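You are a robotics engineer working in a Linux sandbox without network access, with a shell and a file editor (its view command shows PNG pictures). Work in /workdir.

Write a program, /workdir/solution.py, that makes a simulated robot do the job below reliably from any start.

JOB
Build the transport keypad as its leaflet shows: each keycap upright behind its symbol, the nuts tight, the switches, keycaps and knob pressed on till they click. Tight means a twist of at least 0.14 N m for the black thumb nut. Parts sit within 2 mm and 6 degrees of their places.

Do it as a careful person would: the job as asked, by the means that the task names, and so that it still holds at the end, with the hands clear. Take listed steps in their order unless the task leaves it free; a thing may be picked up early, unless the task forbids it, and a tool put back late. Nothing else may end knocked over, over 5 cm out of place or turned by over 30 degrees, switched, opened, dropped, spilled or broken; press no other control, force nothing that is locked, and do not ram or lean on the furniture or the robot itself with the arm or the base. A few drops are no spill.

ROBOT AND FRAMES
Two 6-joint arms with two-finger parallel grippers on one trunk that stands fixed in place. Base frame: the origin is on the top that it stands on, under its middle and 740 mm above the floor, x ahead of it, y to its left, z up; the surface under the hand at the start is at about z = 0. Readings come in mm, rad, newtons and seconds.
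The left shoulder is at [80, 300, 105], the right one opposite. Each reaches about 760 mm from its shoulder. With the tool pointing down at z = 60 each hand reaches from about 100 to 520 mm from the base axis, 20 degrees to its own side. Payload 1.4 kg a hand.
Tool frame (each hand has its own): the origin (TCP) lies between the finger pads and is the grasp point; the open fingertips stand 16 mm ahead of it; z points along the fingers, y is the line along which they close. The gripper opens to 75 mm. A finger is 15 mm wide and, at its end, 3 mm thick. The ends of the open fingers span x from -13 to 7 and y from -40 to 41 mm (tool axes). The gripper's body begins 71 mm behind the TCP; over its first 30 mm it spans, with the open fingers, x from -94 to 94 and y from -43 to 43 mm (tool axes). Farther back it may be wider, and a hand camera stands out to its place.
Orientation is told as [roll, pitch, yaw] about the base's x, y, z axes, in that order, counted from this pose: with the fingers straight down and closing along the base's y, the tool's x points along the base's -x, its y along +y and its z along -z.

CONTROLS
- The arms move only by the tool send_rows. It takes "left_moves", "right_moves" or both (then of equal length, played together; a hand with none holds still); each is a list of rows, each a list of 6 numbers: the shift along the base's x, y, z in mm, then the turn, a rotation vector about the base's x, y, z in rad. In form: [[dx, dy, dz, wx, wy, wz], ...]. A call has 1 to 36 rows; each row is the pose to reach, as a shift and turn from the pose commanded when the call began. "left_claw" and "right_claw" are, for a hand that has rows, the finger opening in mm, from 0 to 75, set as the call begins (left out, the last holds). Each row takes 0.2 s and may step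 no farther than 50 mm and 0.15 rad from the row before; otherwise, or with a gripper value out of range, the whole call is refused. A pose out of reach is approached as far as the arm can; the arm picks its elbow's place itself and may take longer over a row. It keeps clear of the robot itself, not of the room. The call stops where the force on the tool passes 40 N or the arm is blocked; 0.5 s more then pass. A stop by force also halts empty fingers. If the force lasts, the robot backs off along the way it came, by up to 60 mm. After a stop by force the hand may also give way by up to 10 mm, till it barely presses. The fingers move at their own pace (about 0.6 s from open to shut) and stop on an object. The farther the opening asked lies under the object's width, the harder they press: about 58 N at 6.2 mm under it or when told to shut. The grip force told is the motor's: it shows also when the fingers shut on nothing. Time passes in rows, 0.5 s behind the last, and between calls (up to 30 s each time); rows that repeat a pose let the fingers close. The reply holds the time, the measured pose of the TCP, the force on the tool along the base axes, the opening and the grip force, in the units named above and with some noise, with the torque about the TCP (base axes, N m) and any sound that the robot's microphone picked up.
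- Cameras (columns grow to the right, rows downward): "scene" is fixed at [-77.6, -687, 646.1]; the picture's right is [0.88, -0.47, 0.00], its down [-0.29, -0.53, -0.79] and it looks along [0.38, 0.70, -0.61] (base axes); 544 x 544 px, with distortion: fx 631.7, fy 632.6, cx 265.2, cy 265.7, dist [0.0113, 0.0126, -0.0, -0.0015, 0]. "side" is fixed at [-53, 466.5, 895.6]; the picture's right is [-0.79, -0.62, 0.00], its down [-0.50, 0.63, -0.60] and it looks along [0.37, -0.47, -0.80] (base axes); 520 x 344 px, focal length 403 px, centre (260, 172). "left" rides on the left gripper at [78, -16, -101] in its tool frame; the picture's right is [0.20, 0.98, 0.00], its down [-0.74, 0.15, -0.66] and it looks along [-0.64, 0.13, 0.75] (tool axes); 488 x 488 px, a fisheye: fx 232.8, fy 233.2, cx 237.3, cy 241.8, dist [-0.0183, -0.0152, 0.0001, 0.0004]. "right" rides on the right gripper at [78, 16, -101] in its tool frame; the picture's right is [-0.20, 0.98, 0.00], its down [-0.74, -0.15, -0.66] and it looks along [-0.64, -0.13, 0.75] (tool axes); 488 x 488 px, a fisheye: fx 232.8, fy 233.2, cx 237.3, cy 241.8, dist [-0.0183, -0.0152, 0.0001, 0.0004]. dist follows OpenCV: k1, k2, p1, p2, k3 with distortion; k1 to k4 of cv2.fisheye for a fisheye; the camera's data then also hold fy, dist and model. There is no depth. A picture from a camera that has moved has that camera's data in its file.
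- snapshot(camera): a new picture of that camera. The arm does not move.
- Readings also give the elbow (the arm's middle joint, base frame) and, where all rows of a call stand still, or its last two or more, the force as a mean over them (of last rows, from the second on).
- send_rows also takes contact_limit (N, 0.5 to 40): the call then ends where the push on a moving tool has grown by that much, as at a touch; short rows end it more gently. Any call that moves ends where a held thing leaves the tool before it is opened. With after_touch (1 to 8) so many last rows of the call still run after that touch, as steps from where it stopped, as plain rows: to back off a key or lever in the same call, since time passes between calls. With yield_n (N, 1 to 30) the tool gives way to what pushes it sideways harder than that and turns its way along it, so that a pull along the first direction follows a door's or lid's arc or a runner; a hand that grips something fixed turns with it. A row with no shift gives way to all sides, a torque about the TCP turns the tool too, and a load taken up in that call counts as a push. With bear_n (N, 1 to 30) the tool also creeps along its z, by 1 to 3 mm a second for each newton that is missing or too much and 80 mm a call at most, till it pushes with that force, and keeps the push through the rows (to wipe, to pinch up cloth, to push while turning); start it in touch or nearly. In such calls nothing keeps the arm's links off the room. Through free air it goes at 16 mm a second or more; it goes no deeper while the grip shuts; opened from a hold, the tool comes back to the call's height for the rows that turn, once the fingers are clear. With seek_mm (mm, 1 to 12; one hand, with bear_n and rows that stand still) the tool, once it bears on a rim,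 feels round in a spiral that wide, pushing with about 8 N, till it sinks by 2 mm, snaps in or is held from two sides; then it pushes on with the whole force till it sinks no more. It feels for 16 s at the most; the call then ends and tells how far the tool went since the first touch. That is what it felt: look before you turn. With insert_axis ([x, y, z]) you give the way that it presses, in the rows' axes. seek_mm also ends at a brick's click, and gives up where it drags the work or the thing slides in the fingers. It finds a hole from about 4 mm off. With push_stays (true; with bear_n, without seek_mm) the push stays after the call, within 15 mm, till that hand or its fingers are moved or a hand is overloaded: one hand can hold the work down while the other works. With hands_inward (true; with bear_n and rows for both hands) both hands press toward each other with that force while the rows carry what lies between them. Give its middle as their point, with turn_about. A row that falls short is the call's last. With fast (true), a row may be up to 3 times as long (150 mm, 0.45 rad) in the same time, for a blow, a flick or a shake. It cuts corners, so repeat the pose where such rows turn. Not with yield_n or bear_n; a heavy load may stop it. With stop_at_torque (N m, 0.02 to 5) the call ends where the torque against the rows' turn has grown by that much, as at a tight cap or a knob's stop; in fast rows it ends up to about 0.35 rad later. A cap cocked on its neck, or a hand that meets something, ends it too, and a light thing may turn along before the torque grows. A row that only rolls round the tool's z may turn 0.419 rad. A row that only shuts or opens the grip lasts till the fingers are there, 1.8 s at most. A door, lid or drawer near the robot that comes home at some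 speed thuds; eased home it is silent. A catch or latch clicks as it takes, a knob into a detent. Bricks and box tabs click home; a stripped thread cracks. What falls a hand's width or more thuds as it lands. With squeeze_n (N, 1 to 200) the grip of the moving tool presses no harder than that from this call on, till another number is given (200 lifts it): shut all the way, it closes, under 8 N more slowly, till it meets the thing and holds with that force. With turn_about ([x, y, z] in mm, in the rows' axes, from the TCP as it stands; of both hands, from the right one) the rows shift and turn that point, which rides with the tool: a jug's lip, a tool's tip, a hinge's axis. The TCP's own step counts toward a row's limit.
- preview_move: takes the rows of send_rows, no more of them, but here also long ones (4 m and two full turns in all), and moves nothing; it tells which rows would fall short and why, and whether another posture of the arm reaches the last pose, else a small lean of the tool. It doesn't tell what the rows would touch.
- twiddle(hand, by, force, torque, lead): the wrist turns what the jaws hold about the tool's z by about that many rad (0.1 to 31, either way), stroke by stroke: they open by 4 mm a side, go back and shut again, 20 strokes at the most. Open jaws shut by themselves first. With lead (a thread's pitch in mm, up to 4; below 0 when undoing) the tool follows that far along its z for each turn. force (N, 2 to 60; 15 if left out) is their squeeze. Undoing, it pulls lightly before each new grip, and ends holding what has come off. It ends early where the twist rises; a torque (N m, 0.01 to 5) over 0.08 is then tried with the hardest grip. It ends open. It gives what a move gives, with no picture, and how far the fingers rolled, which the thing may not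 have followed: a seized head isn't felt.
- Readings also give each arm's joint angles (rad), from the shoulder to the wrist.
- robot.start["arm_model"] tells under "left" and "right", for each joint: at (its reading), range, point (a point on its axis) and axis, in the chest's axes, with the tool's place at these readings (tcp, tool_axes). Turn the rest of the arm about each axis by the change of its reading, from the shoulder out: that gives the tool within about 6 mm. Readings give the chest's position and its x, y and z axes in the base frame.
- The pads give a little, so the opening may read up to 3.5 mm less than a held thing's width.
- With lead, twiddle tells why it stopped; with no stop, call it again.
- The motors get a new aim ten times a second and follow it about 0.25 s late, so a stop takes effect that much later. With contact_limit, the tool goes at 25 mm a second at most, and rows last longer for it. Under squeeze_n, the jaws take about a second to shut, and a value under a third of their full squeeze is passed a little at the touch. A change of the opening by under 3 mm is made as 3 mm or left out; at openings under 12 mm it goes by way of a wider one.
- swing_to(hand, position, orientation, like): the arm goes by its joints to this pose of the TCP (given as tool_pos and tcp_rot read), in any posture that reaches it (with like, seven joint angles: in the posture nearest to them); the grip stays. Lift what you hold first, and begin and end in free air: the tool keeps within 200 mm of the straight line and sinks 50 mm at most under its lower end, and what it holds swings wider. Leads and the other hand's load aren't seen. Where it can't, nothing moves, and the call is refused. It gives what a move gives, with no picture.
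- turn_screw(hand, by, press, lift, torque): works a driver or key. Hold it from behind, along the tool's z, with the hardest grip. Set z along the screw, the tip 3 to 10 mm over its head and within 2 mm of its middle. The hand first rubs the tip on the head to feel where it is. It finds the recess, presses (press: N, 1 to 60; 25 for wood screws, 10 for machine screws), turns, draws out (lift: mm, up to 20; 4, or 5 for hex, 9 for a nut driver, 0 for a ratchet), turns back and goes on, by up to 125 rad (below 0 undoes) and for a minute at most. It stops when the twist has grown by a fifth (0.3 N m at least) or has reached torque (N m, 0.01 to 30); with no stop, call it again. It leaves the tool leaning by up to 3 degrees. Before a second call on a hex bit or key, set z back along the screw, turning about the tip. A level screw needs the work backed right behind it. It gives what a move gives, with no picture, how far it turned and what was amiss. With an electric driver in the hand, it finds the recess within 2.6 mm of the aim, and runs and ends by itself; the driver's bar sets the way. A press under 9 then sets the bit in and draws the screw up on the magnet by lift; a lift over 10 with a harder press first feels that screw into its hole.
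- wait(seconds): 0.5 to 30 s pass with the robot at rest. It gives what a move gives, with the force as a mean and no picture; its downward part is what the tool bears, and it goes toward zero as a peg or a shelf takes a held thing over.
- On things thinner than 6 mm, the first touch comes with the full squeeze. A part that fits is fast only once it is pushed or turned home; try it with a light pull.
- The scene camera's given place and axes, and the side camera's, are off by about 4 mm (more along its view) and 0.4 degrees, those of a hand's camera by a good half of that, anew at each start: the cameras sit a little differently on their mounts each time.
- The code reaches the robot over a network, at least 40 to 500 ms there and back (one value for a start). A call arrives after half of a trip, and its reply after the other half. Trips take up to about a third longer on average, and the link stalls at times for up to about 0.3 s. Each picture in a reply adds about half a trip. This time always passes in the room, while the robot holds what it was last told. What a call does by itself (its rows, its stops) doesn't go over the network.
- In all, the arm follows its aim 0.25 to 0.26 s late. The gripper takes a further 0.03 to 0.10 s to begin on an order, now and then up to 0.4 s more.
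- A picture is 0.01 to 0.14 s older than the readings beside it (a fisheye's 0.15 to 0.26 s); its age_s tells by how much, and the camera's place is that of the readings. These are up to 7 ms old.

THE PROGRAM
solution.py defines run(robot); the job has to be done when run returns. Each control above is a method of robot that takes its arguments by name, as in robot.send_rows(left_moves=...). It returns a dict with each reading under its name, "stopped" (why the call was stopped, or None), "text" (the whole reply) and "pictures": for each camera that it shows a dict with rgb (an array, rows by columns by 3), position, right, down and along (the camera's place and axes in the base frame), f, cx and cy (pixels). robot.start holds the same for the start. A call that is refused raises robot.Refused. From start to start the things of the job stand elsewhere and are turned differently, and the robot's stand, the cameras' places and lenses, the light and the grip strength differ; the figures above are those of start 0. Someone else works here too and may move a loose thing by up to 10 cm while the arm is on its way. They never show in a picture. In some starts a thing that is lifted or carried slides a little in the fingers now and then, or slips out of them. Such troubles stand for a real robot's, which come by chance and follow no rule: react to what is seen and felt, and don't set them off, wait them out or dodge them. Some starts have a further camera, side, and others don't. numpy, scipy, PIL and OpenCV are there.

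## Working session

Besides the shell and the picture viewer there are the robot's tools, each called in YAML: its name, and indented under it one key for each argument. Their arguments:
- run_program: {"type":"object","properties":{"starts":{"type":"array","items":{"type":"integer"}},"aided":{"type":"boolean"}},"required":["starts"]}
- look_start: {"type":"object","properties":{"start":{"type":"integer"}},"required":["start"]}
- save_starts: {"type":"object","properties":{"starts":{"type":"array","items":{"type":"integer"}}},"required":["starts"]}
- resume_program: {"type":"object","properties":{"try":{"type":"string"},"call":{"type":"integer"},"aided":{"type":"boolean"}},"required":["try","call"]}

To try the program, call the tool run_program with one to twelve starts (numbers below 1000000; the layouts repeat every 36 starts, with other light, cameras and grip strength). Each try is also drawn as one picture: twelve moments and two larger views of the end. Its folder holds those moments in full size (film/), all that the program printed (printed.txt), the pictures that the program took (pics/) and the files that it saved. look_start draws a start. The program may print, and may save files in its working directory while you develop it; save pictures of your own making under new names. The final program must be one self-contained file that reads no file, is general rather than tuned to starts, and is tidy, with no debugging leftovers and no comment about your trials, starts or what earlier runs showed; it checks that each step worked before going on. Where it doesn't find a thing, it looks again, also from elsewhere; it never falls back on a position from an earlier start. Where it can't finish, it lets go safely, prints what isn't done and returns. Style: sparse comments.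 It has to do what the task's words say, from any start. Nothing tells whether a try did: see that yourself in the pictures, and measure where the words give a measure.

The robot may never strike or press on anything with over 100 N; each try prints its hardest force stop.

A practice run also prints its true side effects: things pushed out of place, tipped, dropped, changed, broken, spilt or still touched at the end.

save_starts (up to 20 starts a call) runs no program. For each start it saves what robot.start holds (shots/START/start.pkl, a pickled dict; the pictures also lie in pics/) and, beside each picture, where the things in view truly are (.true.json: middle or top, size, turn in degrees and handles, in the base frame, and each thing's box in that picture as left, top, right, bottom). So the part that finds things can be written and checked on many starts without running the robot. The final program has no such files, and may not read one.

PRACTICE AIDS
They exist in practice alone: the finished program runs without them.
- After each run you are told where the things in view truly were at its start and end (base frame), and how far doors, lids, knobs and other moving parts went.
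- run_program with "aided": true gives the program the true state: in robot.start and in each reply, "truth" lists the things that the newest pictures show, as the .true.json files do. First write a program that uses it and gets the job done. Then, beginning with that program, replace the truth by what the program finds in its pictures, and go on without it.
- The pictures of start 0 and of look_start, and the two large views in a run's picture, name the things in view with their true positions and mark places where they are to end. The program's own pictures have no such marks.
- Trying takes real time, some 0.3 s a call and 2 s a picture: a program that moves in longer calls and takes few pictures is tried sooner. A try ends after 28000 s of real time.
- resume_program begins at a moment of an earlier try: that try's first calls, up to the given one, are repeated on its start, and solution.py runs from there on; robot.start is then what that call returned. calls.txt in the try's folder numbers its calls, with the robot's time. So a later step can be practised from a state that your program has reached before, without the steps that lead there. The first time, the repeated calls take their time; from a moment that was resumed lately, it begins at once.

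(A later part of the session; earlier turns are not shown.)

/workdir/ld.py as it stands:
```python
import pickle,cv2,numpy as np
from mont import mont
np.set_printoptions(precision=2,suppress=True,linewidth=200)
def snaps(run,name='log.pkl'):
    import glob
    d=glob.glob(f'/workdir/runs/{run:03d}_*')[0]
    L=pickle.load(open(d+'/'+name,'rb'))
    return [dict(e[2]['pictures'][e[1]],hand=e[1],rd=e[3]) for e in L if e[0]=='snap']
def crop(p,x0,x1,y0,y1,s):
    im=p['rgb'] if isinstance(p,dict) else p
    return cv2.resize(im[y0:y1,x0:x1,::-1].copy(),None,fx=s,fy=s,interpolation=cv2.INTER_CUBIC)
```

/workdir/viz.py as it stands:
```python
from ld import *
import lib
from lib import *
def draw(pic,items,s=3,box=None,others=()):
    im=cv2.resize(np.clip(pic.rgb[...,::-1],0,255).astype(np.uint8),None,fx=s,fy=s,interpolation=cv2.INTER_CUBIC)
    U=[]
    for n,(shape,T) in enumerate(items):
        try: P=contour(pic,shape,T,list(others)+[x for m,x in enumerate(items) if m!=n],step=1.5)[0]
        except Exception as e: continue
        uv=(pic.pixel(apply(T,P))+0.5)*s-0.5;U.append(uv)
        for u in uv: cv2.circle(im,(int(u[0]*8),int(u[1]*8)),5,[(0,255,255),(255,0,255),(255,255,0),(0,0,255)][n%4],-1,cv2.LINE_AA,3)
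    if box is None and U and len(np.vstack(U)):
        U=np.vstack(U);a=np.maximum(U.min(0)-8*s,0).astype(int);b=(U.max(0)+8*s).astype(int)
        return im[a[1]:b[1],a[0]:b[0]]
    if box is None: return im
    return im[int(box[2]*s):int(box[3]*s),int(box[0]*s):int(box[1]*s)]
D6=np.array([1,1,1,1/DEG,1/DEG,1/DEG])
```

```bash
cd /workdir; tail -n +2 runs/020_start259/out.txt | cut -c1-260
```

```text
0 lag [ -0.55   2.54   3.47 -11.75  -1.49   0.25] Tz 0.01 F [0.1, 0.4, 3.4] 20.3 58.7 [('keypad b', [178.0, -30.0, 20.0], -130.0), ('black th', [105.0, -118.0, 35.0], 71.0)] []
1 lag [ -0.08   2.64   3.53 -10.98  -1.68  31.19] Tz 0.11 F [-0.7, -1.2, 3.1] 20.3 57.9 [('keypad b', [178.0, -30.0, 20.0], -130.0), ('black th', [105.0, -118.0, 35.0], 65.0)] []
2 lag [ 0.32  2.5   3.58 -7.94 -5.45 30.28] Tz 0.16 F [0.6, -0.5, 2.4] 20.3 57.9 [('keypad b', [178.0, -30.0, 20.0], -130.0), ('black th', [105.0, -118.0, 35.0], 57.0)] []
3 lag [ 0.31  2.38  3.61 -6.96 -4.92 42.08] Tz 0.2 F [0.5, -0.2, 3.2] 20.3 57.9 [('keypad b', [178.0, -30.0, 20.0], -130.0), ('black th', [105.0, -118.0, 35.0], 50.0)] []
4 lag [ 0.64  2.29  3.5  -5.8  -4.81 44.13] Tz 0.26 F [-0.1, -0.9, 3.3] 20.3 57.9 [('keypad b', [178.0, -30.0, 20.0], -130.0), ('black th', [105.0, -118.0, 35.0], 43.0)] []
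5 lag [  0.98   2.26   3.44 -11.14  -2.34  62.18] Tz 0.27 F [-0.7, 0.4, 4.2] 20.3 58.1 [('keypad b', [178.0, -30.0, 20.0], -130.0), ('black th', [105.0, -118.0, 35.0], 38.0)] []
6 lag [ 0.25  1.92  3.53 -7.47 -2.78 44.33] Tz 0.23 F [-0.9, -0.4, 4.1] 20.7 58.8 [('keypad b', [178.0, -30.0, 20.0], -130.0), ('black th', [105.0, -118.0, 35.0], 38.0)] []
7 lag [  0.89   1.63   3.4  -13.81   1.14  27.5 ] Tz 0.11 F [0.2, 0.3, 2.2] 20.5 58.5 [('keypad b', [178.0, -30.0, 20.0], -130.0), ('black th', [105.0, -118.0, 35.0], 37.0)] []
8 lag [ 1.69  1.32  3.24 -9.54  5.89 39.69] Tz 0.16 F [-0.6, -0.1, 2.8] 20.2 57.3 [('keypad b', [178.0, -30.0, 20.0], -130.0), ('black th', [105.0, -118.0, 35.0], 37.0)] []
9 lag [ 2.    1.13  3.18 -7.62  6.23 61.88] Tz 0.34 F [-1.3, -0.9, 3.3] 20.3 58.4 [('keypad b', [178.0, -30.0, 20.0], -130.0), ('black th', [105.0, -118.0, 35.0], 35.0)] []
10 lag [ 1.31  0.81  3.06 -5.4   7.6  49.13] Tz 0.25 F [-1.5, 1.0, 2.9] 20.7 58.9 [('keypad b', [178.0, -30.0, 20.0], -130.0), ('black th', [105.0, -118.0, 35.0], 35.0)] []
11 lag [ 1.75  0.34  2.73 -4.42  9.16 25.39] Tz 0.11 F [-1.4, -0.3, 0.8] 20.5 59.2 [('keypad b', [178.0, -30.0, 20.0], -130.0), ('black th', [105.0, -118.0, 35.0], 35.0)] []
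12 lag [ 2.73 -0.    2.66 -3.36  7.7  33.5 ] Tz 0.14 F [-0.8, -0.6, 3.3] 20.2 56.6 [('keypad b', [178.0, -30.0, 20.0], -130.0), ('black th', [105.0, -118.0, 35.0], 35.0)] []
13 lag [ 3.17 -0.16  2.49 -1.98 12.17 57.76] Tz 0.31 F [-1.5, 0.6, 2.3] 20.3 58.1 [('keypad b', [178.0, -30.0, 20.0], -130.0), ('black th', [105.0, -118.0, 35.0], 34.0)] []
14 lag [ 1.67 -0.61  2.61  4.1  11.09 48.87] Tz 0.27 F [-1.0, -0.4, 1.3] 20.7 58.8 [('keypad b', [178.0, -30.0, 20.0], -130.0), ('black th', [105.0, -118.0, 35.0], 34.0)] []
15 lag [ 1.39 -1.05  2.44  2.39 10.21 29.88] Tz 0.13 F [-0.5, -0.3, 2.7] 20.5 59.0 [('keypad b', [178.0, -30.0, 20.0], -130.0), ('black th', [105.0, -118.0, 35.0], 34.0)] []
16 lag [ 2.21 -1.38  2.41  1.36 11.58 35.95] Tz 0.15 F [-0.3, 0.1, 1.5] 20.3 56.9 [('keypad b', [178.0, -30.0, 20.0], -130.0), ('black th', [105.0, -118.0, 35.0], 34.0)] []
17 lag [ 2.55 -1.57  2.28  6.35 13.35 56.07] Tz 0.36 F [-2.1, 1.3, 5.1] 20.3 58.4 [('keypad b', [178.0, -30.0, 20.0], -130.0), ('black th', [105.0, -118.0, 35.0], 33.0)] []
18 lag [ 2.04 -1.92  2.08  8.7  10.19 41.85] Tz 0.25 F [-0.2, 0.5, 3.5] 20.7 58.8 [('keypad b', [178.0, -30.0, 20.0], -130.0), ('black th', [105.0, -118.0, 35.0], 33.0)] []
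19 lag [ 1.63 -2.16  2.06  8.88  6.26 28.53] Tz 0.16 F [-0.6, 2.1, 1.5] 20.5 58.8 [('keypad b', [178.0, -30.0, 20.0], -130.0), ('black th', [105.0, -118.0, 35.0], 33.0)] []
20 lag [ 1.52 -2.18  1.92  9.14  9.55 30.62] Tz 0.1 F [-1.2, 1.3, 2.5] 20.3 57.7 [('keypad b', [178.0, -30.0, 20.0], -130.0), ('black th', [105.0, -118.0, 35.0], 33.0)] []
21 lag [ 1.83 -2.17  1.88 11.04  4.34 57.25] Tz 0.3 F [-0.3, 0.3, 3.3] 20.3 57.8 [('keypad b', [178.0, -30.0, 20.0], -130.0), ('black th', [105.0, -118.0, 35.0], 32.0)] []
22 lag [ 1.14 -2.34  1.83  8.27  4.44 47.1 ] Tz 0.23 F [-0.7, -0.1, 3.8] 20.7 59.3 [('keypad b', [178.0, -30.0, 20.0], -130.0), ('black th', [105.0, -118.0, 35.0], 32.0)] []
23 lag [ 0.77 -2.46  1.66  9.26  2.12 23.81] Tz 0.14 F [-1.0, 1.6, 2.1] 20.5 59.7 [('keypad b', [178.0, -30.0, 20.0], -130.0), ('black th', [105.0, -118.0, 35.0], 32.0)] []
24 lag [ 0.16 -2.52  1.47  9.81  1.02 28.65] Tz 0.11 F [0.1, 0.8, 1.8] 20.3 57.7 [('keypad b', [178.0, -30.0, 20.0], -130.0), ('black th', [105.0, -118.0, 35.0], 32.0)] []
25 lag [-0.07 -2.56  1.37 12.71  3.74 50.75] Tz 0.36 F [-0.6, 2.1, 1.4] 20.3 58.6 [('keypad b', [179.0, -30.0, 20.0], -130.0), ('black th', [105.0, -118.0, 35.0], 31.0)] []
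26 lag [-0.77 -2.49  1.27 15.44  3.79 45.67] Tz 0.25 F [0.5, 1.4, 1.9] 20.7 58.5 [('keypad b', [180.0, -30.0, 20.0], -131.0), ('black th', [105.0, -118.0, 35.0], 30.0)] []
27 lag [-0.74 -2.19  1.19 14.02 -1.7  27.31] Tz 0.11 F [-0.8, 1.0, 2.3] 20.7 59.3 [('keypad b', [180.0, -30.0, 20.0], -131.0), ('black th', [105.0, -118.0, 35.0], 30.0)] []
28 lag [-0.87 -1.91  0.9  11.03 -1.27 22.31] Tz 0.06 F [-0.8, 0.8, 1.7] 20.3 57.9 [('keypad b', [180.0, -30.0, 20.0], -131.0), ('black th', [105.0, -118.0, 35.0], 30.0)] []
29 lag [-1.35 -1.73  0.78 13.1  -2.93 31.26] Tz 0.19 F [-1.8, 1.0, 0.4] 20.3 58.2 [('keypad b', [182.0, -32.0, 20.0], -132.0), ('black th', [105.0, -117.0, 35.0], 28.0)] []
30 lag [-1.77 -3.72  0.85 17.45 -5.18 44.22] Tz 0.36 F [0.3, 2.6, -1.0] 20.5 59.0 [('keypad b', [190.0, -37.0, 20.0], -137.0), ('black th', [106.0, -115.0, 35.0], 23.0)] []
31 lag [ -1.89  -3.36   0.86  18.93 -11.15  39.1 ] Tz 0.31 F [0.7, 3.3, 0.2] 20.7 58.6 [('keypad b', [190.0, -37.0, 20.0], -137.0), ('black th', [106.0, -115.0, 35.0], 22.0)] []
32 lag [-1.93 -2.91  0.53 10.88 -9.23 18.37] Tz 0.07 F [0.4, 1.9, 0.9] 20.5 59.5 [('keypad b', [190.0, -37.0, 20.0], -137.0), ('black th', [106.0, -115.0, 35.0], 22.0)] []
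```

```bash
cd /workdir; grep -h '==\|!!\|stopped\|heard' runs/018_start278/out.txt | cut -c1-170 | head -30; for s in 252 255 258 259 260 264 267 273 276 279 285; do echo $s $(grep -h '!!' runs/018_start$s/out.txt | cut -c1-70 | tr '\n' ';'); done
```

```text
[39 t112] == set_base base cpu47
[39 t112] == move_to base [ 160.  -15.    0.   -0.   -0. -120.] cpu49
[39 t112] == pick left base ((0), (1)) cpu49
[48 t126] == set_down left [ 160.  -15.    0.   -0.   -0. -120.] cpu50
[61 t141] == fit_on board cpu51
[61 t141] == pick left board ((0), (62)) cpu52
[79 t180] l 1  [166.5  37.6  49.3] y-122.3 t12.4 F [ 1.2 -2.9  0.4] Tz -0.06 w 3.50 0.00 stopped in row 1 (left hand): the held thing left the tool; the commanded pose is
[79 t180] !! the board slipped out; trying again
[80 t180] == find board cpu58
[84 t187] == fit_on board cpu63
[84 t187] == pick right board ((0), (134)) cpu64
[109 t228] == fit_on plate cpu68
[109 t228] == pick left plate ((0), (12)) cpu68
[112 t236] !! the plate is not where it was; trying again
[113 t241] == find plate cpu72
[117 t254] == fit_on plate cpu84
[117 t254] == pick left plate ((0), (18)) cpu84
[142 t299] == fit_on nut cpu89
[142 t299] == pick right nut ((7), (0)) cpu89
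[145 t309] !! the nut is not where it was; trying again
[146 t311] == find nut cpu89
[148 t315] == fit_on nut cpu92
[148 t315] == pick right nut ((7), (0)) cpu92
[189 t364] == screw nut cpu94
252 [124 t284] !! the nut is not where it was; trying again;
255
258
259
260 [173 t246] !! the board does not go on; trying again;[189 t268] !! the board is not where it was; trying again;
264
267
273
276
279
285
```

View /workdir/runs/018_start278/film.png

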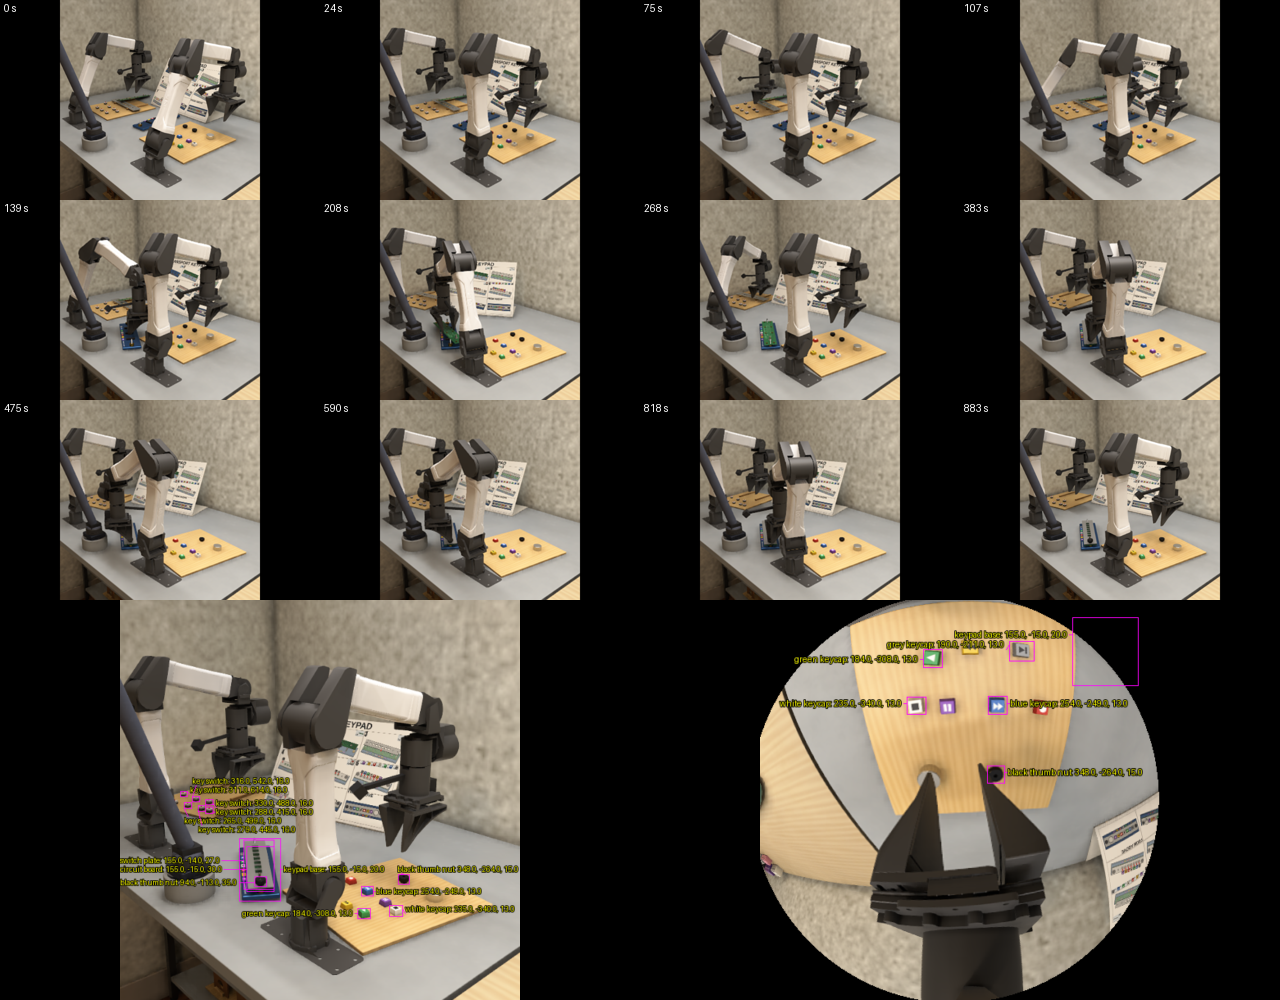

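```bash
cd /workdir; sed -n '/^\[61 t141/,/^\[120 /p' runs/018_start278/out.txt | grep -v 'spot\|unlike' | cut -c1-135 | awk 'NR<150' | grep -v 'fit base\|# lowered' | head -110
```

```text
[61 t141] == fit_on board cpu51
[61 t141] == pick left board ((0), (62)) cpu52
[62 t149] l 29 {'claw': 64.0} [454.7 413.5  61.3] y10.6 t12.3 F [0.6 1.  0.5] Tz -0.01 w 64.00 0.10
[63 t149]   fit rack 0.85 133 s13 [ 1.5  -1.15 -0.47 -0.17 -0.31 -0.28] sd [0.66 0.7  0.67] 0.05s
[63 t149]   fit board 0.85 369 s13 [-0.11 -1.38  0.03  0.12  0.09 -0.18] sd [0.32 0.37 0.4 ] 0.06s
[64 t153] l 5  [452.7 413.2  41.8] y10.9 t12.2 F [1.5 0.6 0.4] Tz 0.00 w 64.00 0.00
[65 t153]   fit board 0.85 392 s15 [-0.57  1.21  0.79  0.16 -0.04  0.1 ] sd [0.33 0.37 0.37] 0.07s
[66 t154] l 1  [454.9 411.5  34.8] y10.4 t12.4 F [-0.1 -0.5  0.3] Tz 0.00 w 64.00 0.10
[67 t155] l 1  [454.7 410.6  31.6] y10.4 t12.0 F [-2.5 -0.8 -1. ] Tz 0.02 w 64.00 0.20
[68 t156] l 1  [454.7 411.3  32.1] y10.4 t11.9 F [-0.8 -0.2  1. ] Tz 0.03 w 64.00 0.00
[69 t158] l 6 {'n': 30, 'claw': 0.0} [454.7 412.   31.7] y10.2 t11.7 F [0.4 0.2 0.5] Tz 0.01 w 49.40 26.20
[69 t158] # grip board -0.60 [-0.27 -0.08  0.88 -0.15 -0.06  0.23]
[70 t160] l 5  [455.  411.2  50.7] y10.2 t11.4 F [ 1.9  1.1 -1.5] Tz -0.02 w 49.40 26.60
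[71 t161] l 1  [454.  411.8  52.7] y10.2 t11.5 F [3.8 1.4 0.8] Tz -0.05 w 49.40 26.60
[72 t169] l 36  [190.9  22.5  66.7] y-119.4 t12.5 F [ 0.4  0.3 -0.1] Tz 0.21 w 49.40 27.80 the left forearm leant on something, up to 4
[73 t170] l 1  [190.9  22.5  66.7] y-119.4 t12.5 F [ 0.7 -0.6  0.2] Tz 0.24 w 49.40 27.60
[74 t170]   fit board 0.30 138 s29 [-4.61  1.27 -0.21 -4.09  2.73  0.83] sd [1.04 1.06 2.15] 0.26s
[74 t170]   fit board 0.30 139 s20 [-4.69  1.29 -0.08 -4.42  2.81  0.88] sd [1.33 1.06 3.33] 0.26s
[74 t170]   fit board 0.30 136 s7 [-4.75  1.35  0.01 -4.89  2.87  0.92] sd [ 3.51  1.09 10.39] 0.26s
[75 t173] l 5  [191.5  20.7  67. ] y-119.5 t12.8 F [ 2.3 -0.3  1.4] Tz 0.32 w 49.40 27.50
[76 t173]   fit board 0.30 140 s26 [-4.57  1.17 -0.73 -3.04  3.02  0.77] sd [1.05 1.06 2.22] 0.25s
[76 t173]   fit board 0.31 141 s17 [-4.6   1.18 -0.63 -3.31  3.06  0.79] sd [1.35 1.06 3.37] 0.25s
[76 t173]   fit board 0.30 139 s5 [-4.66  1.26 -0.51 -3.88  3.15  0.85] sd [ 3.52  1.09 10.4 ] 0.24s
[77 t176] l 5  [191.1  21.1  64.1] y-119.6 t12.4 F [ 3.1 -0.4  1. ] Tz 0.45 w 49.40 27.60
[78 t176]   fit board 0.28 132 s32 [-5.03  1.49  0.38 -5.09  1.67  0.7 ] sd [1.07 1.06 2.29] 0.26s
[78 t176]   fit board 0.30 137 s22 [-5.28  0.83  1.18 -4.05  2.16  0.92] sd [1.36 1.06 3.42] 0.27s
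[78 t176]   fit board 0.30 138 s7 [-5.37  0.86  1.39 -4.58  2.24  0.97] sd [ 3.52  1.1  10.42] 0.26s
[79 t180] l 1  [166.5  37.6  49.3] y-122.3 t12.4 F [ 1.2 -2.9  0.4] Tz -0.06 w 3.50 0.00 stopped in row 1 (left hand): the held thing l
[79 t180] !! the board slipped out; trying again
[80 t180] l 1  [166.2  37.7  61.5] y-122.3 t12.4 F [-0.2  0.9 -1. ] Tz -0.04 w 0.00 37.40
[80 t180] == find board cpu58
[81 t182] l 6 {'claw': 75.0} [130.3 -25.7  86.5] y-110.0 t0.7 F [-0.4  1.5 -0.8] Tz -0.01 w 75.10 0.10
[83 t187] l 10 {'claw': 75.0} [216.8 -25.9  88.6] y-64.6 t0.5 F [-2.7  2.8 -1. ] Tz -0.05 w 74.80 0.10
[84 t187]   fit board 0.85 384 s0 [-0.13  2.19  3.99 -0.39  0.07 -0.1 ] sd [10.05 10.07  8.  ] 0.25s
[84 t187] == fit_on board cpu63
[84 t187] == pick right board ((0), (134)) cpu64
[85 t196] l 17  [278.1 295.9 131.1] y-0.8 t0.5 F [-0.1 -3.3  3.3] Tz -0.15 w 74.80 0.00
[86 t200] r 16 {'claw': 64.0} [165.2 -10.6  58.4] y77.3 t0.3 F [-1.  -2.1 -0.3] Tz 0.03 w 64.00 0.10
[87 t200]   fit board 0.87 452 s1 [-0.19 -0.05  0.41  0.32 -0.04 -0.1 ] sd [0.26 0.21 0.46] 0.07s
[88 t204] r 5  [163.4  -5.4  44.5] y77.8 t0.5 F [0.6 0.5 0.7] Tz 0.00 w 64.00 0.10
[89 t204]   fit board 0.86 451 s2 [-0.87  0.07  0.73  0.06  0.17 -0.  ] sd [0.69 0.25 0.49] 0.09s
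[90 t206] r 1  [160.8  -5.8  33.9] y77.8 t0.3 F [0.5 0.9 1. ] Tz 0.03 w 64.00 0.10
[91 t208] r 6 {'n': 30, 'claw': 0.0} [160.2  -7.3  32.7] y77.7 t0.1 F [-0.2 -0.9  0. ] Tz -0.01 w 49.40 26.10
[91 t208] # grip board -0.60 [ 0.83  1.19  1.03  0.09 -0.03 -0.05]
[92 t210] r 5  [160.4  -6.9  48.7] y77.8 t0.4 F [ 0.7 -0.7 -2.3] Tz -0.02 w 49.40 25.70
[93 t210] r 1  [161.   -4.7  56.9] y77.8 t0.5 F [ 0.5  0.8 -0.5] Tz -0.01 w 49.40 26.00
[94 t214] r 12  [155.  -12.4  68.3] y59.1 t0.6 F [-0.2  0.6  0.5] Tz -0.02 w 49.40 26.30
[95 t214]   fit board 0.86 390 s0 [-0.09  0.2  -0.04 -0.58 -0.13  0.18] sd [1.04 0.54 1.06] 0.24s
[96 t215] r 1  [155.8 -13.6  55.5] y58.8 t0.7 F [-0.8 -1.3 -0.1] Tz 0.00 w 49.40 25.60
[97 t216] r 1  [156.9 -14.3  53.7] y58.4 t0.5 F [-0.1 -0.2 -0.6] Tz -0.02 w 49.40 25.80
[98 t217] r 1  [156.9 -14.   51.7] y58.3 t0.6 F [ 0.7  0.4 -0.5] Tz 0.02 w 49.40 25.90
[99 t218] r 1  [156.8 -14.1  49.1] y58.4 t0.6 F [-0.8  1.1  0.3] Tz 0.00 w 49.40 26.40
[100 t219] r 1  [156.5 -15.7  44. ] y58.4 t0.7 F [-0.8 -2.  -0.9] Tz 0.04 w 49.40 26.30
[101 t220] r 1  [157.1 -14.6  42.3] y58.5 t0.6 F [ 0.3 -0.1 -1. ] Tz 0.01 w 49.40 26.00
[102 t221] r 1  [157.1 -13.5  38.6] y58.5 t0.6 F [ 0.9 -0.7  0.8] Tz 0.02 w 49.40 26.30
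[103 t222] r 1  [157.  -13.8  33.1] y58.5 t0.6 F [0.2 1.1 1.4] Tz 0.02 w 49.40 26.00
[104 t223] r 1  [156.7 -13.8  32.7] y58.6 t0.7 F [1.6 1.2 4.3] Tz -0.03 w 49.40 26.10
[105 t224] r 1  [156.8 -13.9  32.5] y58.5 t0.7 F [0.6 2.5 8.9] Tz -0.01 w 49.40 25.60
[105 t224] # in board 0 [-0.28 -0.07  0.25 -0.02 -0.2   0.04]
[106 t224] r 1  [156.9 -13.9  32.6] y58.5 t0.7 F [0.  0.9 6.5] Tz -0.04 w 49.40 25.70
[107 t226] r 4 {'claw': 63.4} [156.5 -14.9  29.3] y58.4 t0.8 F [0.1 0.5 2.1] Tz 0.03 w 63.20 0.20
[108 t228] r 5  [156.3 -15.7  39. ] y58.6 t0.6 F [ 0.2  0.5 -1.4] Tz 0.01 w 63.20 0.10
[109 t228]   fit board 0.86 447 s1 [-0.15  0.13  0.11 -0.11  0.17  0.03] sd [0.44 0.42 0.3 ] 0.07s
[109 t228] # seated board True [-0.17  0.1   0.04 -0.03  0.06  0.02]
[109 t228] == fit_on plate cpu68
[109 t228] == pick left plate ((0), (12)) cpu68
[110 t232] r 16  [ 277.2 -300.5  124.2] y0.2 t0.4 F [ 0.8  0.3 -0.4] Tz 0.00 w 63.20 0.20
[111 t236] l 16 {'claw': 64.0} [376.  346.1  62.2] y-92.7 t2.0 F [-2.2  1.1  5. ] Tz 0.04 w 63.50 0.10
[112 t236]   fit rack 0.00 1 s0 [-0.   -0.07 -0.03 -0.02  0.   -0.01] sd [0.66 0.59 0.52] 0.07s
[112 t236]   fit rack 0.01 2 s1 [-0.03  1.13  0.03  0.03  0.01 -2.63] sd [2.11 2.08 0.52] 0.22s
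[112 t236]   fit rack 0.01 2 s0 [-0.02  1.65  0.    0.    0.   -3.71] sd [8.03 8.02 0.52] 0.23s
[112 t236]   fit plate 0.03 15 s0 [ 0.06  2.82 -0.04 -0.01  0.03  5.14] sd [10.06 10.14  0.63] 0.22s
[112 t236]   fit plate 0.03 15 s0 [ 0.06  2.86 -0.04 -0.01  0.03  5.13] sd [10.26 10.33  0.63] 0.23s
[112 t236]   fit plate 0.03 15 s0 [ 0.09  2.82 -0.05 -0.01  0.03  5.17] sd [12.85 12.91  0.63] 0.24s
[112 t236] !! the plate is not where it was; trying again
[113 t241] l 1  [376.7 345.4  66.8] y-92.8 t1.7 F [-1.8  0.2 -0.9] Tz 0.06 w 63.70 0.00
[113 t241] == find plate cpu72
[114 t243] l 10 {'claw': 75.0} [400.3 335.8  79. ] y-42.4 t1.4 F [-1.6 -1.3  0.2] Tz -0.08 w 74.50 0.10
[115 t243]   fit rack 0.01 1 s0 [ 0.03  0.12  0.02  0.03 -0.01  0.03] sd [0.64 0.62 0.53] 0.06s
[115 t243]   fit rack 0.02 4 s2 [-0.41  3.34  0.21  0.11 -0.02  0.75] sd [2.1  2.09 0.53] 0.16s
[115 t243]   fit rack 0.02 6 s2 [11.74  4.63  0.14 -0.01 -0.06  0.79] sd [8.03 8.02 0.53] 0.17s
[115 t243]   fit plate 0.12 54 s1 [-11.18  -1.81   0.07  -0.     0.03  -0.61] sd [10.12 10.08  0.62] 0.19s
[115 t243]   fit plate 0.12 54 s1 [-11.19  -1.81   0.06  -0.     0.03  -0.61] sd [10.31 10.28  0.62] 0.19s
[115 t243]   fit plate 0.12 54 s0 [-10.57  -1.81   0.02  -0.     0.01  -0.6 ] sd [12.9  12.87  0.62] 0.19s
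[115 t243]   fit switch 0.00 0 s0 [-0.  0. -0. -0. -0.  0.] sd [0.68 0.71 0.64] 0.02s
[115 t243]   fit switch 0.00 0 s0 [-0.  0. -0. -0. -0.  0.] sd [2.11 2.12 0.64] 0.02s
[115 t243]   fit switch 0.00 0 s0 [ 0.  0.  0. -0. -0.  0.] sd [8.03 8.03 0.64] 0.03s
[115 t243]   fit switch 0.00 0 s0 [0. 0. 0. 0. 0. 0.] sd [0.64 0.69 0.6 ] 0.02s
[115 t243]   fit switch 0.00 0 s0 [0. 0. 0. 0. 0. 0.] sd [2.1  2.11 0.6 ] 0.02s
[115 t243]   fit switch 0.00 0 s0 [0. 0. 0. 0. 0. 0.] sd [8.03 8.03 0.6 ] 0.03s
[115 t243]   fit switch 0.03 2 s0 [-0.39 -0.15 -0.21  0.12 -0.25  0.28] sd [0.65 0.69 0.61] 0.02s
[115 t243]   fit switch 0.03 2 s7 [ 0.57 -5.67 -0.36  0.25  0.04  0.13] sd [2.1  2.12 0.61] 0.03s
[115 t243]   fit switch 0.04 3 s0 [ 3.71 -5.97 -0.06  0.03  0.    3.53] sd [8.03 8.03 0.61] 0.03s
[116 t254] l 13 {'claw': 75.0} [455.3 363.   86.9] y25.4 t11.4 F [-3.  -1.3 -0.2] Tz -0.10 w 74.50 0.50
[117 t254]   fit plate 0.79 213 s4 [-19.56   2.21   0.61  -0.04   0.24   0.2 ] sd [10.1  10.2   0.91] 0.17s
[117 t254]   fit switch 0.73 30 s0 [ 0.04  4.05  1.4   0.05 -0.01 -0.53] sd [10.18 10.08  0.53] 0.03s
[117 t254] == fit_on plate cpu84
[117 t254] == pick left plate ((0), (18)) cpu84
[118 t264] l 18 {'claw': 64.0} [419.9 494.1  51. ] y-77.3 t0.8 F [ 0.4 -0.1  0.3] Tz 0.02 w 64.80 0.00
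[119 t264]   fit rack 0.04 6 s1 [-0.04  0.85 -0.56  0.08 -0.07 -0.08] sd [0.88 0.68 0.79] 0.07s
[119 t264]   fit rack 0.04 6 s0 [ 0.06  1.68 -0.1   0.01 -0.02 -0.6 ] sd [2.18 2.11 0.79] 0.20s
[119 t264]   fit rack 0.07 9 s15 [31.34  0.83 -0.35  0.01 -0.1  -0.89] sd [8.05 8.03 0.79] 0.20s
[119 t264]   fit plate 0.92 448 s2 [ 0.47  0.29  0.24  0.27 -0.15 -0.35] sd [0.8  0.92 0.69] 0.03s
[120 t268] l 5  [415.3 492.6  38.5] y-77.5 t0.4 F [0.9 0.1 0.5] Tz -0.04 w 64.80 0.10
```

```bash
cd /workdir; grep -h 'leant' runs/01[5-8]*/out.txt | cut -c1-260 | head; grep -c leant runs/01[5-8]*/out.txt | grep -v ':0'; grep 'fit base' runs/018_start278/out.txt | sed -n '/^\[74 /,/^\[78 /p' | cut -c1-130 | head -4; grep 'END' runs/018_start278/out.txt | head -3; python show.py 18:278 74 82 84 112 -s 2>&1 | tail -1; ls runs/018_start278/film
```

```text
[72 t169] l 36  [190.9  22.5  66.7] y-119.4 t12.5 F [ 0.4  0.3 -0.1] Tz 0.21 w 49.40 27.80 the left forearm leant on something, up to 4 N
runs/018_start278/out.txt:1
[74 t170]   fit base 0.69 170 s17 [ 0.73 -3.02 -0.4  -0.24 -0.02 -0.76] sd [0.78 0.8  0.6 ] 0.08s
[76 t173]   fit base 0.69 177 s2 [ 0.06 -0.61 -0.21 -0.    0.02 -0.09] sd [0.48 0.44 0.32] 0.08s
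[78 t176]   fit base 0.71 183 s14 [-0.11 -1.61  0.19 -0.01  0.09 -0.42] sd [0.47 0.45 0.4 ] 0.08s
[438 t883] END rack [344.15 339.46  -0.04  -0.01   0.01  -2.82] 
[438 t883] END tray [ 323.5  -206.46   -0.1    -0.02   -0.04   -1.61] 
[438 t883] END base [ 155.21  -15.18    0.01   -0.     -0.   -121.5 ] False
ValueError: invalid literal for int() with base 10: '-s'
00_0s.png
01_24s.png
02_75s.png
03_107s.png
04_139s.png
05_208s.png
06_268s.png
07_383s.png
08_475s.png
09_590s.png
10_818s.png
11_883s.png
```

View /workdir/v/a.png

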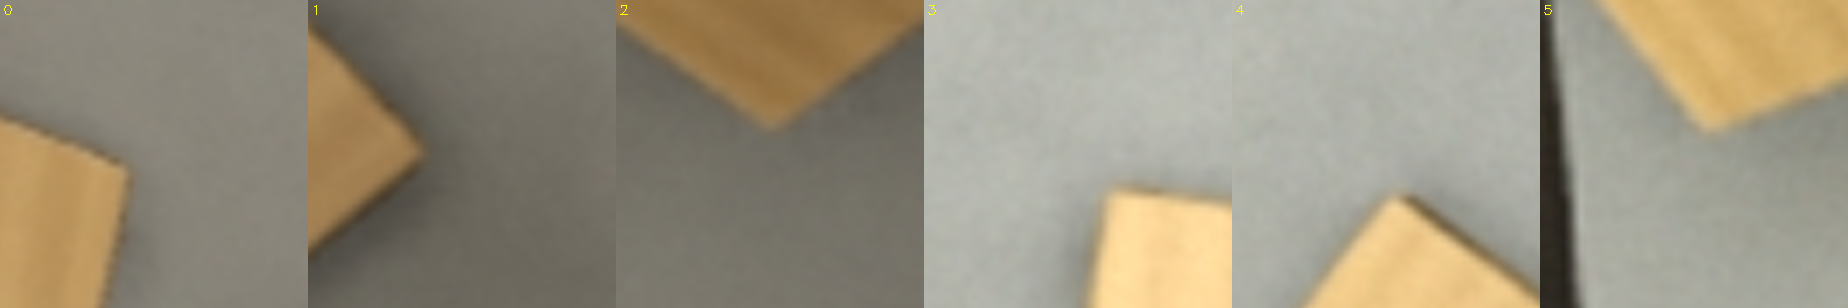

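```bash
cd /workdir; cat show.py | head -40; python show.py 18:278 65 74 82 84 112 117 2>&1 | tail -1
```

```text
# show.py RUN[:START] n1 n2 ... : overlays of the fits in the views taken at those calls
from viz import *
import sys,glob
def shape_of(kind):
    if kind in CAPS: return cap_shape(*CAPS[kind])
    return tray_shape((-70,70) if kind=='rack' else ()) if kind in('rack','tray') else getattr(lib,kind+'_shape')()
def run_dir(run):
    a=str(run).split(':')
    return sorted(glob.glob(f'/workdir/runs/{int(a[0]):03d}_'+('start'+a[1] if a[1:] else '*')))[0]
def load_views(run,only=None):
    V=pickle.load(open(run_dir(run)+'/views.pkl','rb'))
    for v in V:
        p=Picture.__new__(Picture);p.__dict__.update(v['pic']);v['pic']=p
        if only is None or v['n'] in only:
            if 'png' not in v: v['png']=np.fromfile(run_dir(run)+'/pngs.bin',np.uint8,v['at'][1],offset=v['at'][0])
            p.rgb=cv2.imdecode(v['png'],1).astype(np.float32)
    return V
if __name__=='__main__':
    a=sys.argv[1:];s=2;box=(0,488,0,400);cols=2;plain=False
    while a[0][0]=='-':
        o=a.pop(0)
        if o=='-z': s=4;box=(160,320,130,290);cols=3
        if o=='-s': s=1.3;cols=3
        if o=='-p': plain=True
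    V={v['n']:v for v in load_views(a[0],[int(n) for n in a[1:]])};ims=[]
    for n in a[1:]:
        v=V[int(n)];kinds=[d[0] for d in v['drawn']]
        ims.append(draw(v['pic'],[] if plain else [(shape_of(d[0]),d[1]) for d in v['drawn']],s,box,[(fingers(v['width'],1.2),inv(v['lens']))]+[(shape_of(k),T) for k,T in v['all'] if k not in kinds]))
    mont(ims,'/workdir/v/a.png',min(cols,len(ims)),labels=a[1:])
```

View /workdir/v/a.png

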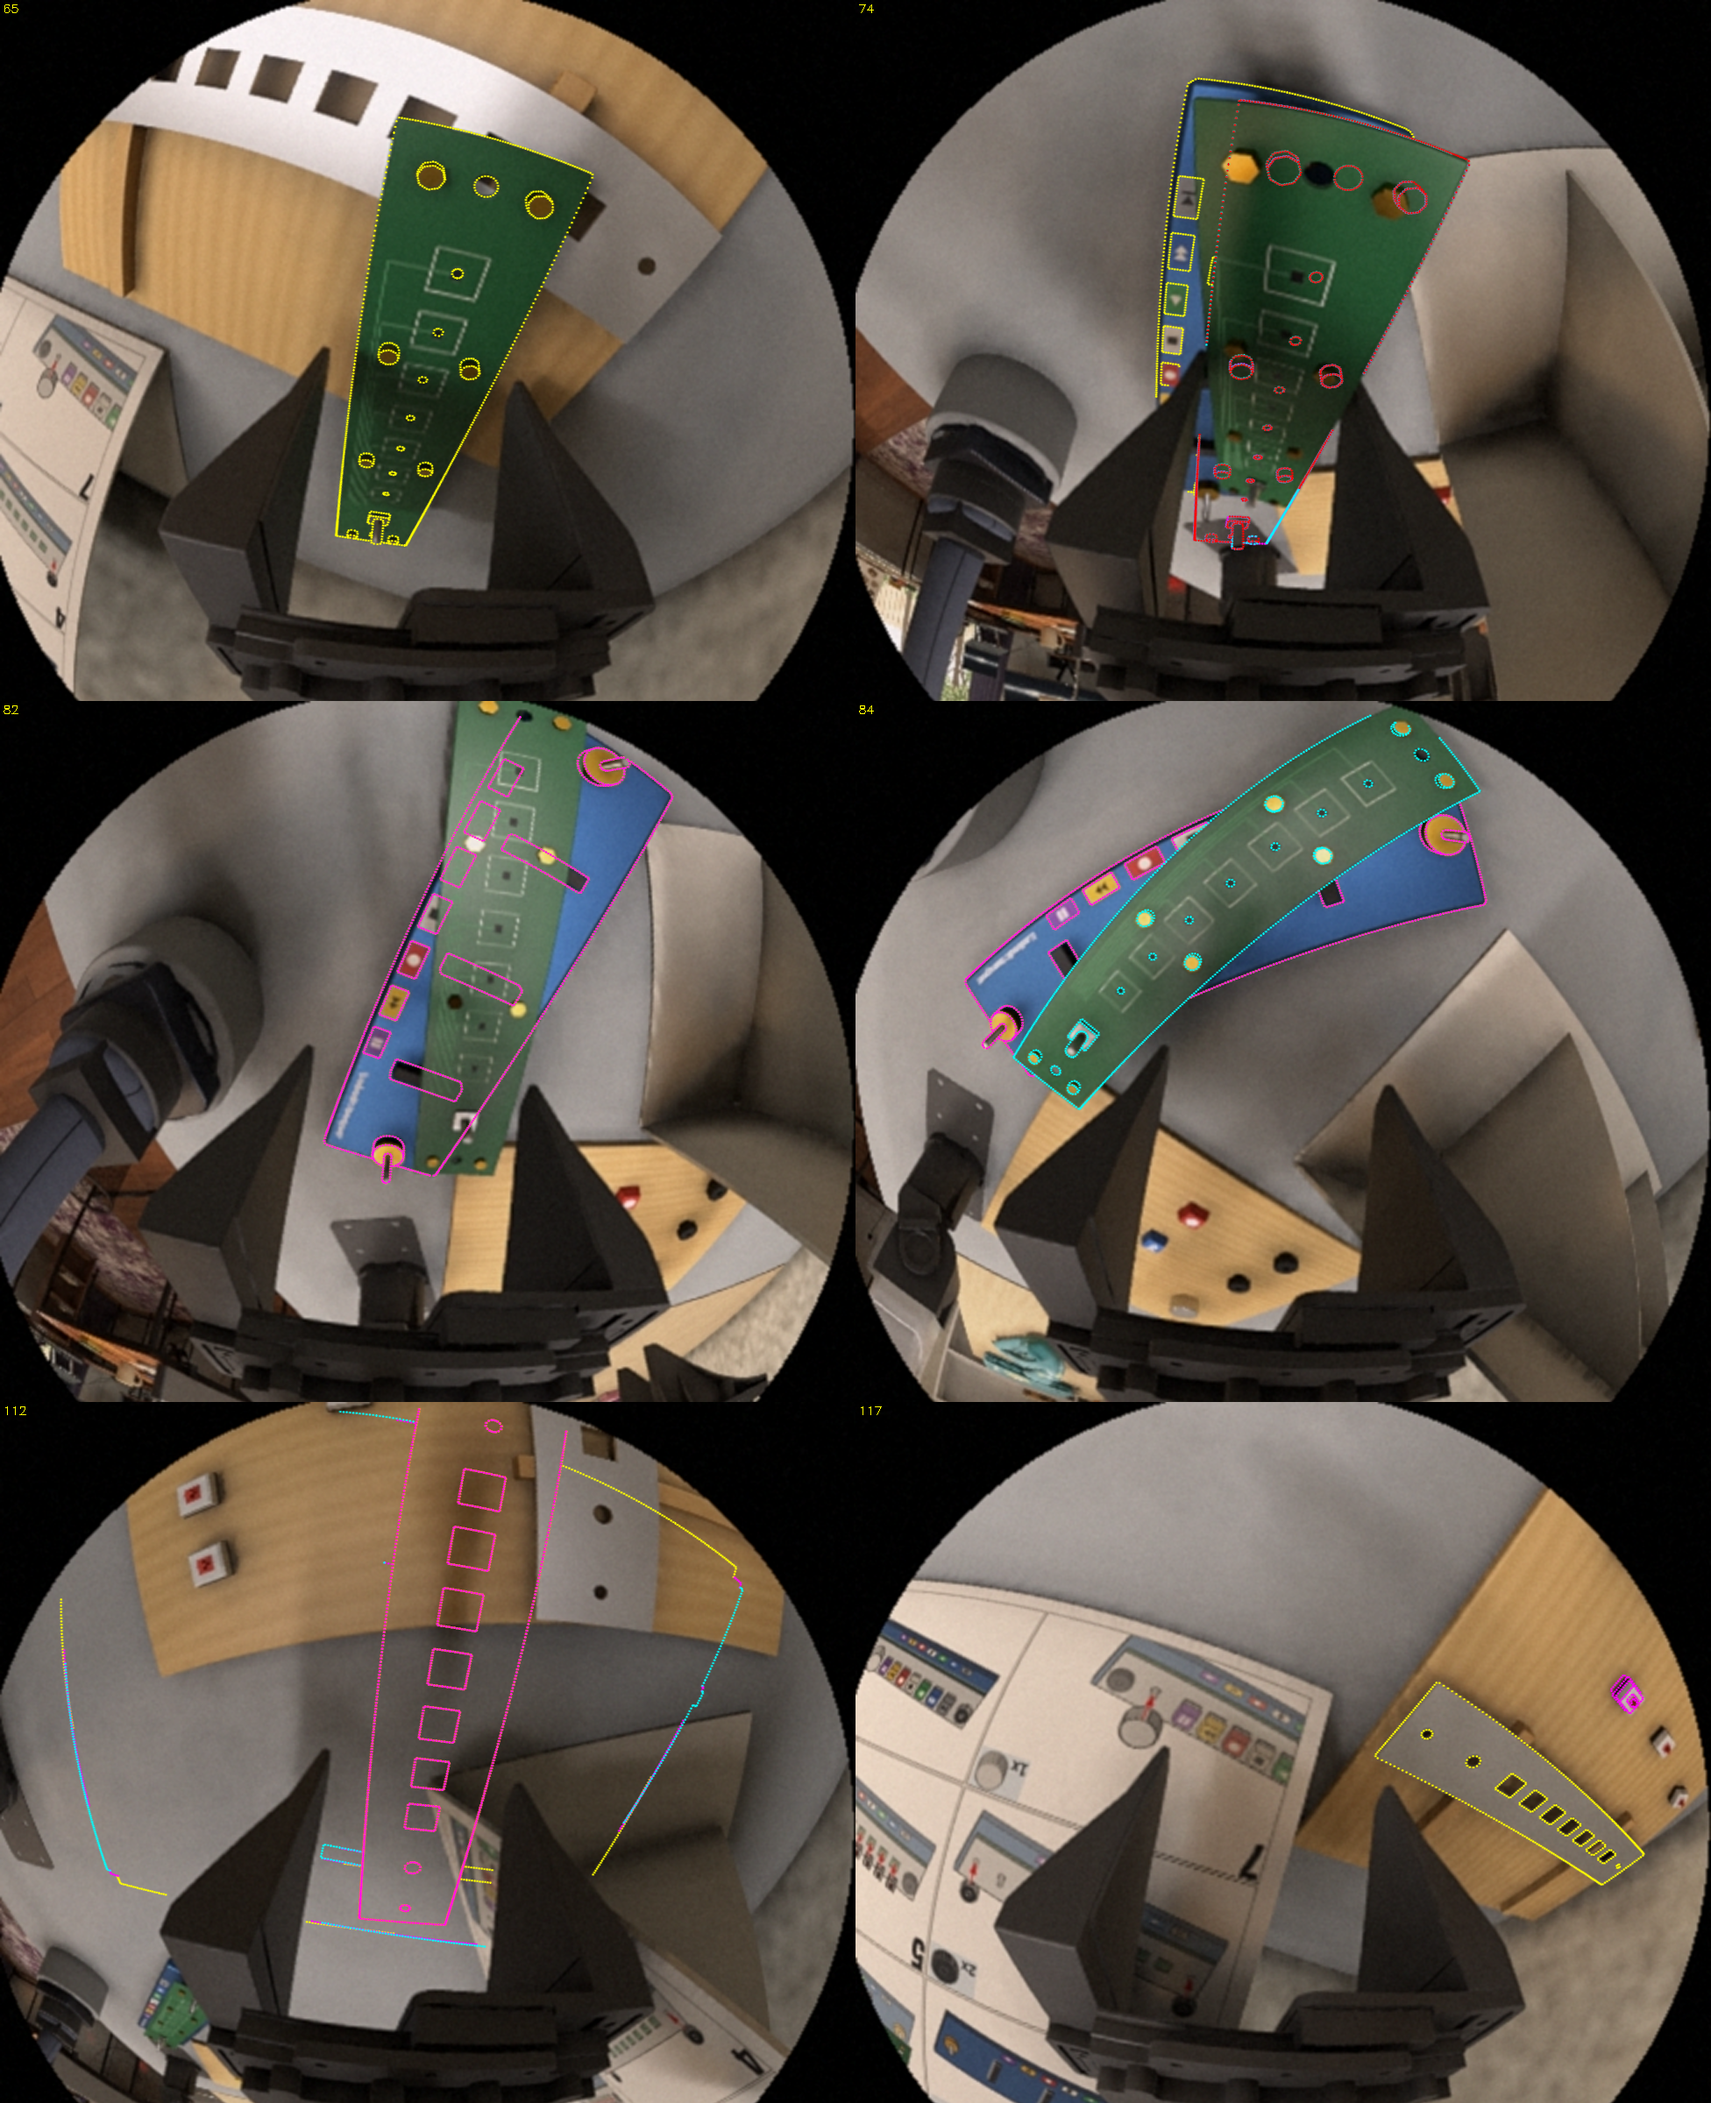

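```bash
cd /workdir; grep -h '==\|!!\|stopped\|heard\|fit tray' runs/018_start252/out.txt | cut -c1-130 | sed -n '8,32p'; grep -h '==\|!!\|stopped\|heard\|# lowered\|# grip\|# in' runs/018_start260/out.txt | cut -c1-130 | sed -n '1,32p'; python - <<'E'
from viz import *
for s in (252,260):
    import glob
    fs=sorted(glob.glob(f'runs/018_start{s}/film/*.png'));print([f[-11:] for f in fs])
E
```

```text
[39 t126] == set_base base cpu51
[39 t126] == move_to base [220. -45.   0.   0.   0.  30.] cpu54
[39 t126] == pick right base ((0), (0)) cpu54
[51 t155] == set_down right [220. -45.   0.   0.   0.  30.] cpu55
[53 t160]   fit tray 0.90 138 s7 [-1.31 -0.25 -1.56  0.13  0.53  0.23] sd [1.26 1.06 1.36] 0.05s
[64 t174] == fit_on board cpu57
[64 t174] == pick left board ((0), (196)) cpu57
[94 t226] == fit_on plate cpu61
[94 t226] == pick left plate ((0), (12)) cpu61
[121 t274] == fit_on nut cpu66
[121 t274] == pick right nut ((7), (0)) cpu66
[124 t284]   fit tray 0.02 3 s3 [-0.99 -0.12 -0.21 -0.06  0.25  0.15] sd [0.65 0.72 0.63] 0.05s
[124 t284]   fit tray 0.17 33 s73 [-10.54   3.35   3.39   0.38   1.54  -2.13] sd [2.1  2.12 0.63] 0.13s
[124 t284]   fit tray 0.18 33 s13 [-21.86  18.08   0.52   0.13   0.25  -1.  ] sd [8.03 8.03 0.63] 0.14s
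[124 t284] !! the nut is not where it was; trying again
[125 t286] == find nut cpu67
[127 t292]   fit tray 0.01 1 s0 [ 0.01  0.01  0.01  0.   -0.   -0.  ] sd [0.8  0.77 0.77] 0.05s
[127 t292]   fit tray 0.20 38 s81 [ -0.49 -16.28   3.21  -1.     0.03  -0.36] sd [2.16 2.14 0.77] 0.13s
[127 t292]   fit tray 0.60 100 s20 [-26.08 -24.97  -0.32  -0.02   0.05  -0.39] sd [8.04 8.04 0.77] 0.13s
[127 t292] == fit_on nut cpu71
[127 t292] == pick right nut ((7), (0)) cpu71
[129 t302]   fit tray 0.75 153 s1 [-0.24 -0.67 -0.36  0.01 -0.19  0.03] sd [0.87 0.97 0.62] 0.05s
[131 t305]   fit tray 0.77 154 s0 [-0.24 -0.12 -0.16 -0.03 -0.01 -0.09] sd [0.44 0.44 0.39] 0.03s
[173 t361] == screw nut cpu73
[40 t106] == set_base base cpu46
[40 t106] == move_to base [ 250.  -75.    0.   -0.   -0. -150.] cpu48
[40 t106] == pick right base ((0), (1)) cpu48
[46 t119] # grip base -0.40 [-0.33 -0.13  0.56  0.09 -0.27  0.01]
[48 t121] == set_down right [ 250.  -75.    0.   -0.   -0. -150.] cpu49
[64 t139] == fit_on board cpu51
[64 t139] == pick left board ((0), (96)) cpu51
[75 t158] # grip board -1.00 [ 1.26  0.09  0.81 -0.19  0.05 -0.08]
[90 t178] # lowered board 17.86 [-2.95 -0.36] [0. 0.] False
[99 t185] # lowered board 17.88 [-4.46  0.35] [0. 0.] False
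[111 t195] # lowered board 18.59 [-3.18 -0.11] [0. 0.] False
[122 t204] # lowered board 18.51 [-3.84  0.12] [0. 0.] False
[133 t213] # lowered board 18.42 [-3.42  0.36] [0. 0.] False
[141 t220] # lowered board 18.60 [-4.42 -0.33] [0. 0.] False
[153 t230] # lowered board 18.25 [-3.57 -0.28] [0. 0.] False
[165 t240] # lowered board 18.35 [-4.44 -0.3 ] [0. 0.] False
[172 t245] # lowered board 17.74 [-3.9 -0.5] [0. 0.] False
[173 t246] !! the board does not go on; trying again
[174 t247] == set_down left [ 490.19  219.92   11.56   -5.87    0.36 -135.66] cpu57
[187 t266] == fit_on board cpu59
[187 t266] == pick left board ((0), (96)) cpu59
[189 t268] !! the board is not where it was; trying again
[190 t272] == find board cpu62
[194 t280] == fit_on board cpu67
[194 t280] == pick left board ((0), (174)) cpu67
[202 t295] # grip board -1.00 [ 0.47 -0.83 -1.33  0.13 -0.    0.18]
[223 t323] # lowered board 0.80 [ 0.57 -0.19] [0. 0.] False
[223 t323] # in board 0 [ 0.57 -0.19 -0.81  0.11  0.26  0.12]
[227 t327] == fit_on plate cpu73
[227 t327] == pick left plate ((0), (12)) cpu73
[236 t342] # grip plate -0.40 [0.82 0.38 0.67 0.13 0.14 0.04]
[248 t358] # lowered plate -0.37 [-0.52  0.53] [0. 0.] False
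['m/00_0s.png', '/01_25s.png', '/02_71s.png', '03_112s.png', '04_152s.png', '05_190s.png', '06_274s.png', '07_342s.png', '08_427s.png', '09_533s.png', '10_750s.png', '11_887s.png']
['m/00_0s.png', '/01_43s.png', '/02_79s.png', '03_120s.png', '04_151s.png', '05_208s.png', '06_257s.png', '07_357s.png', '08_445s.png', '09_626s.png', '10_733s.png', '11_848s.png']
```

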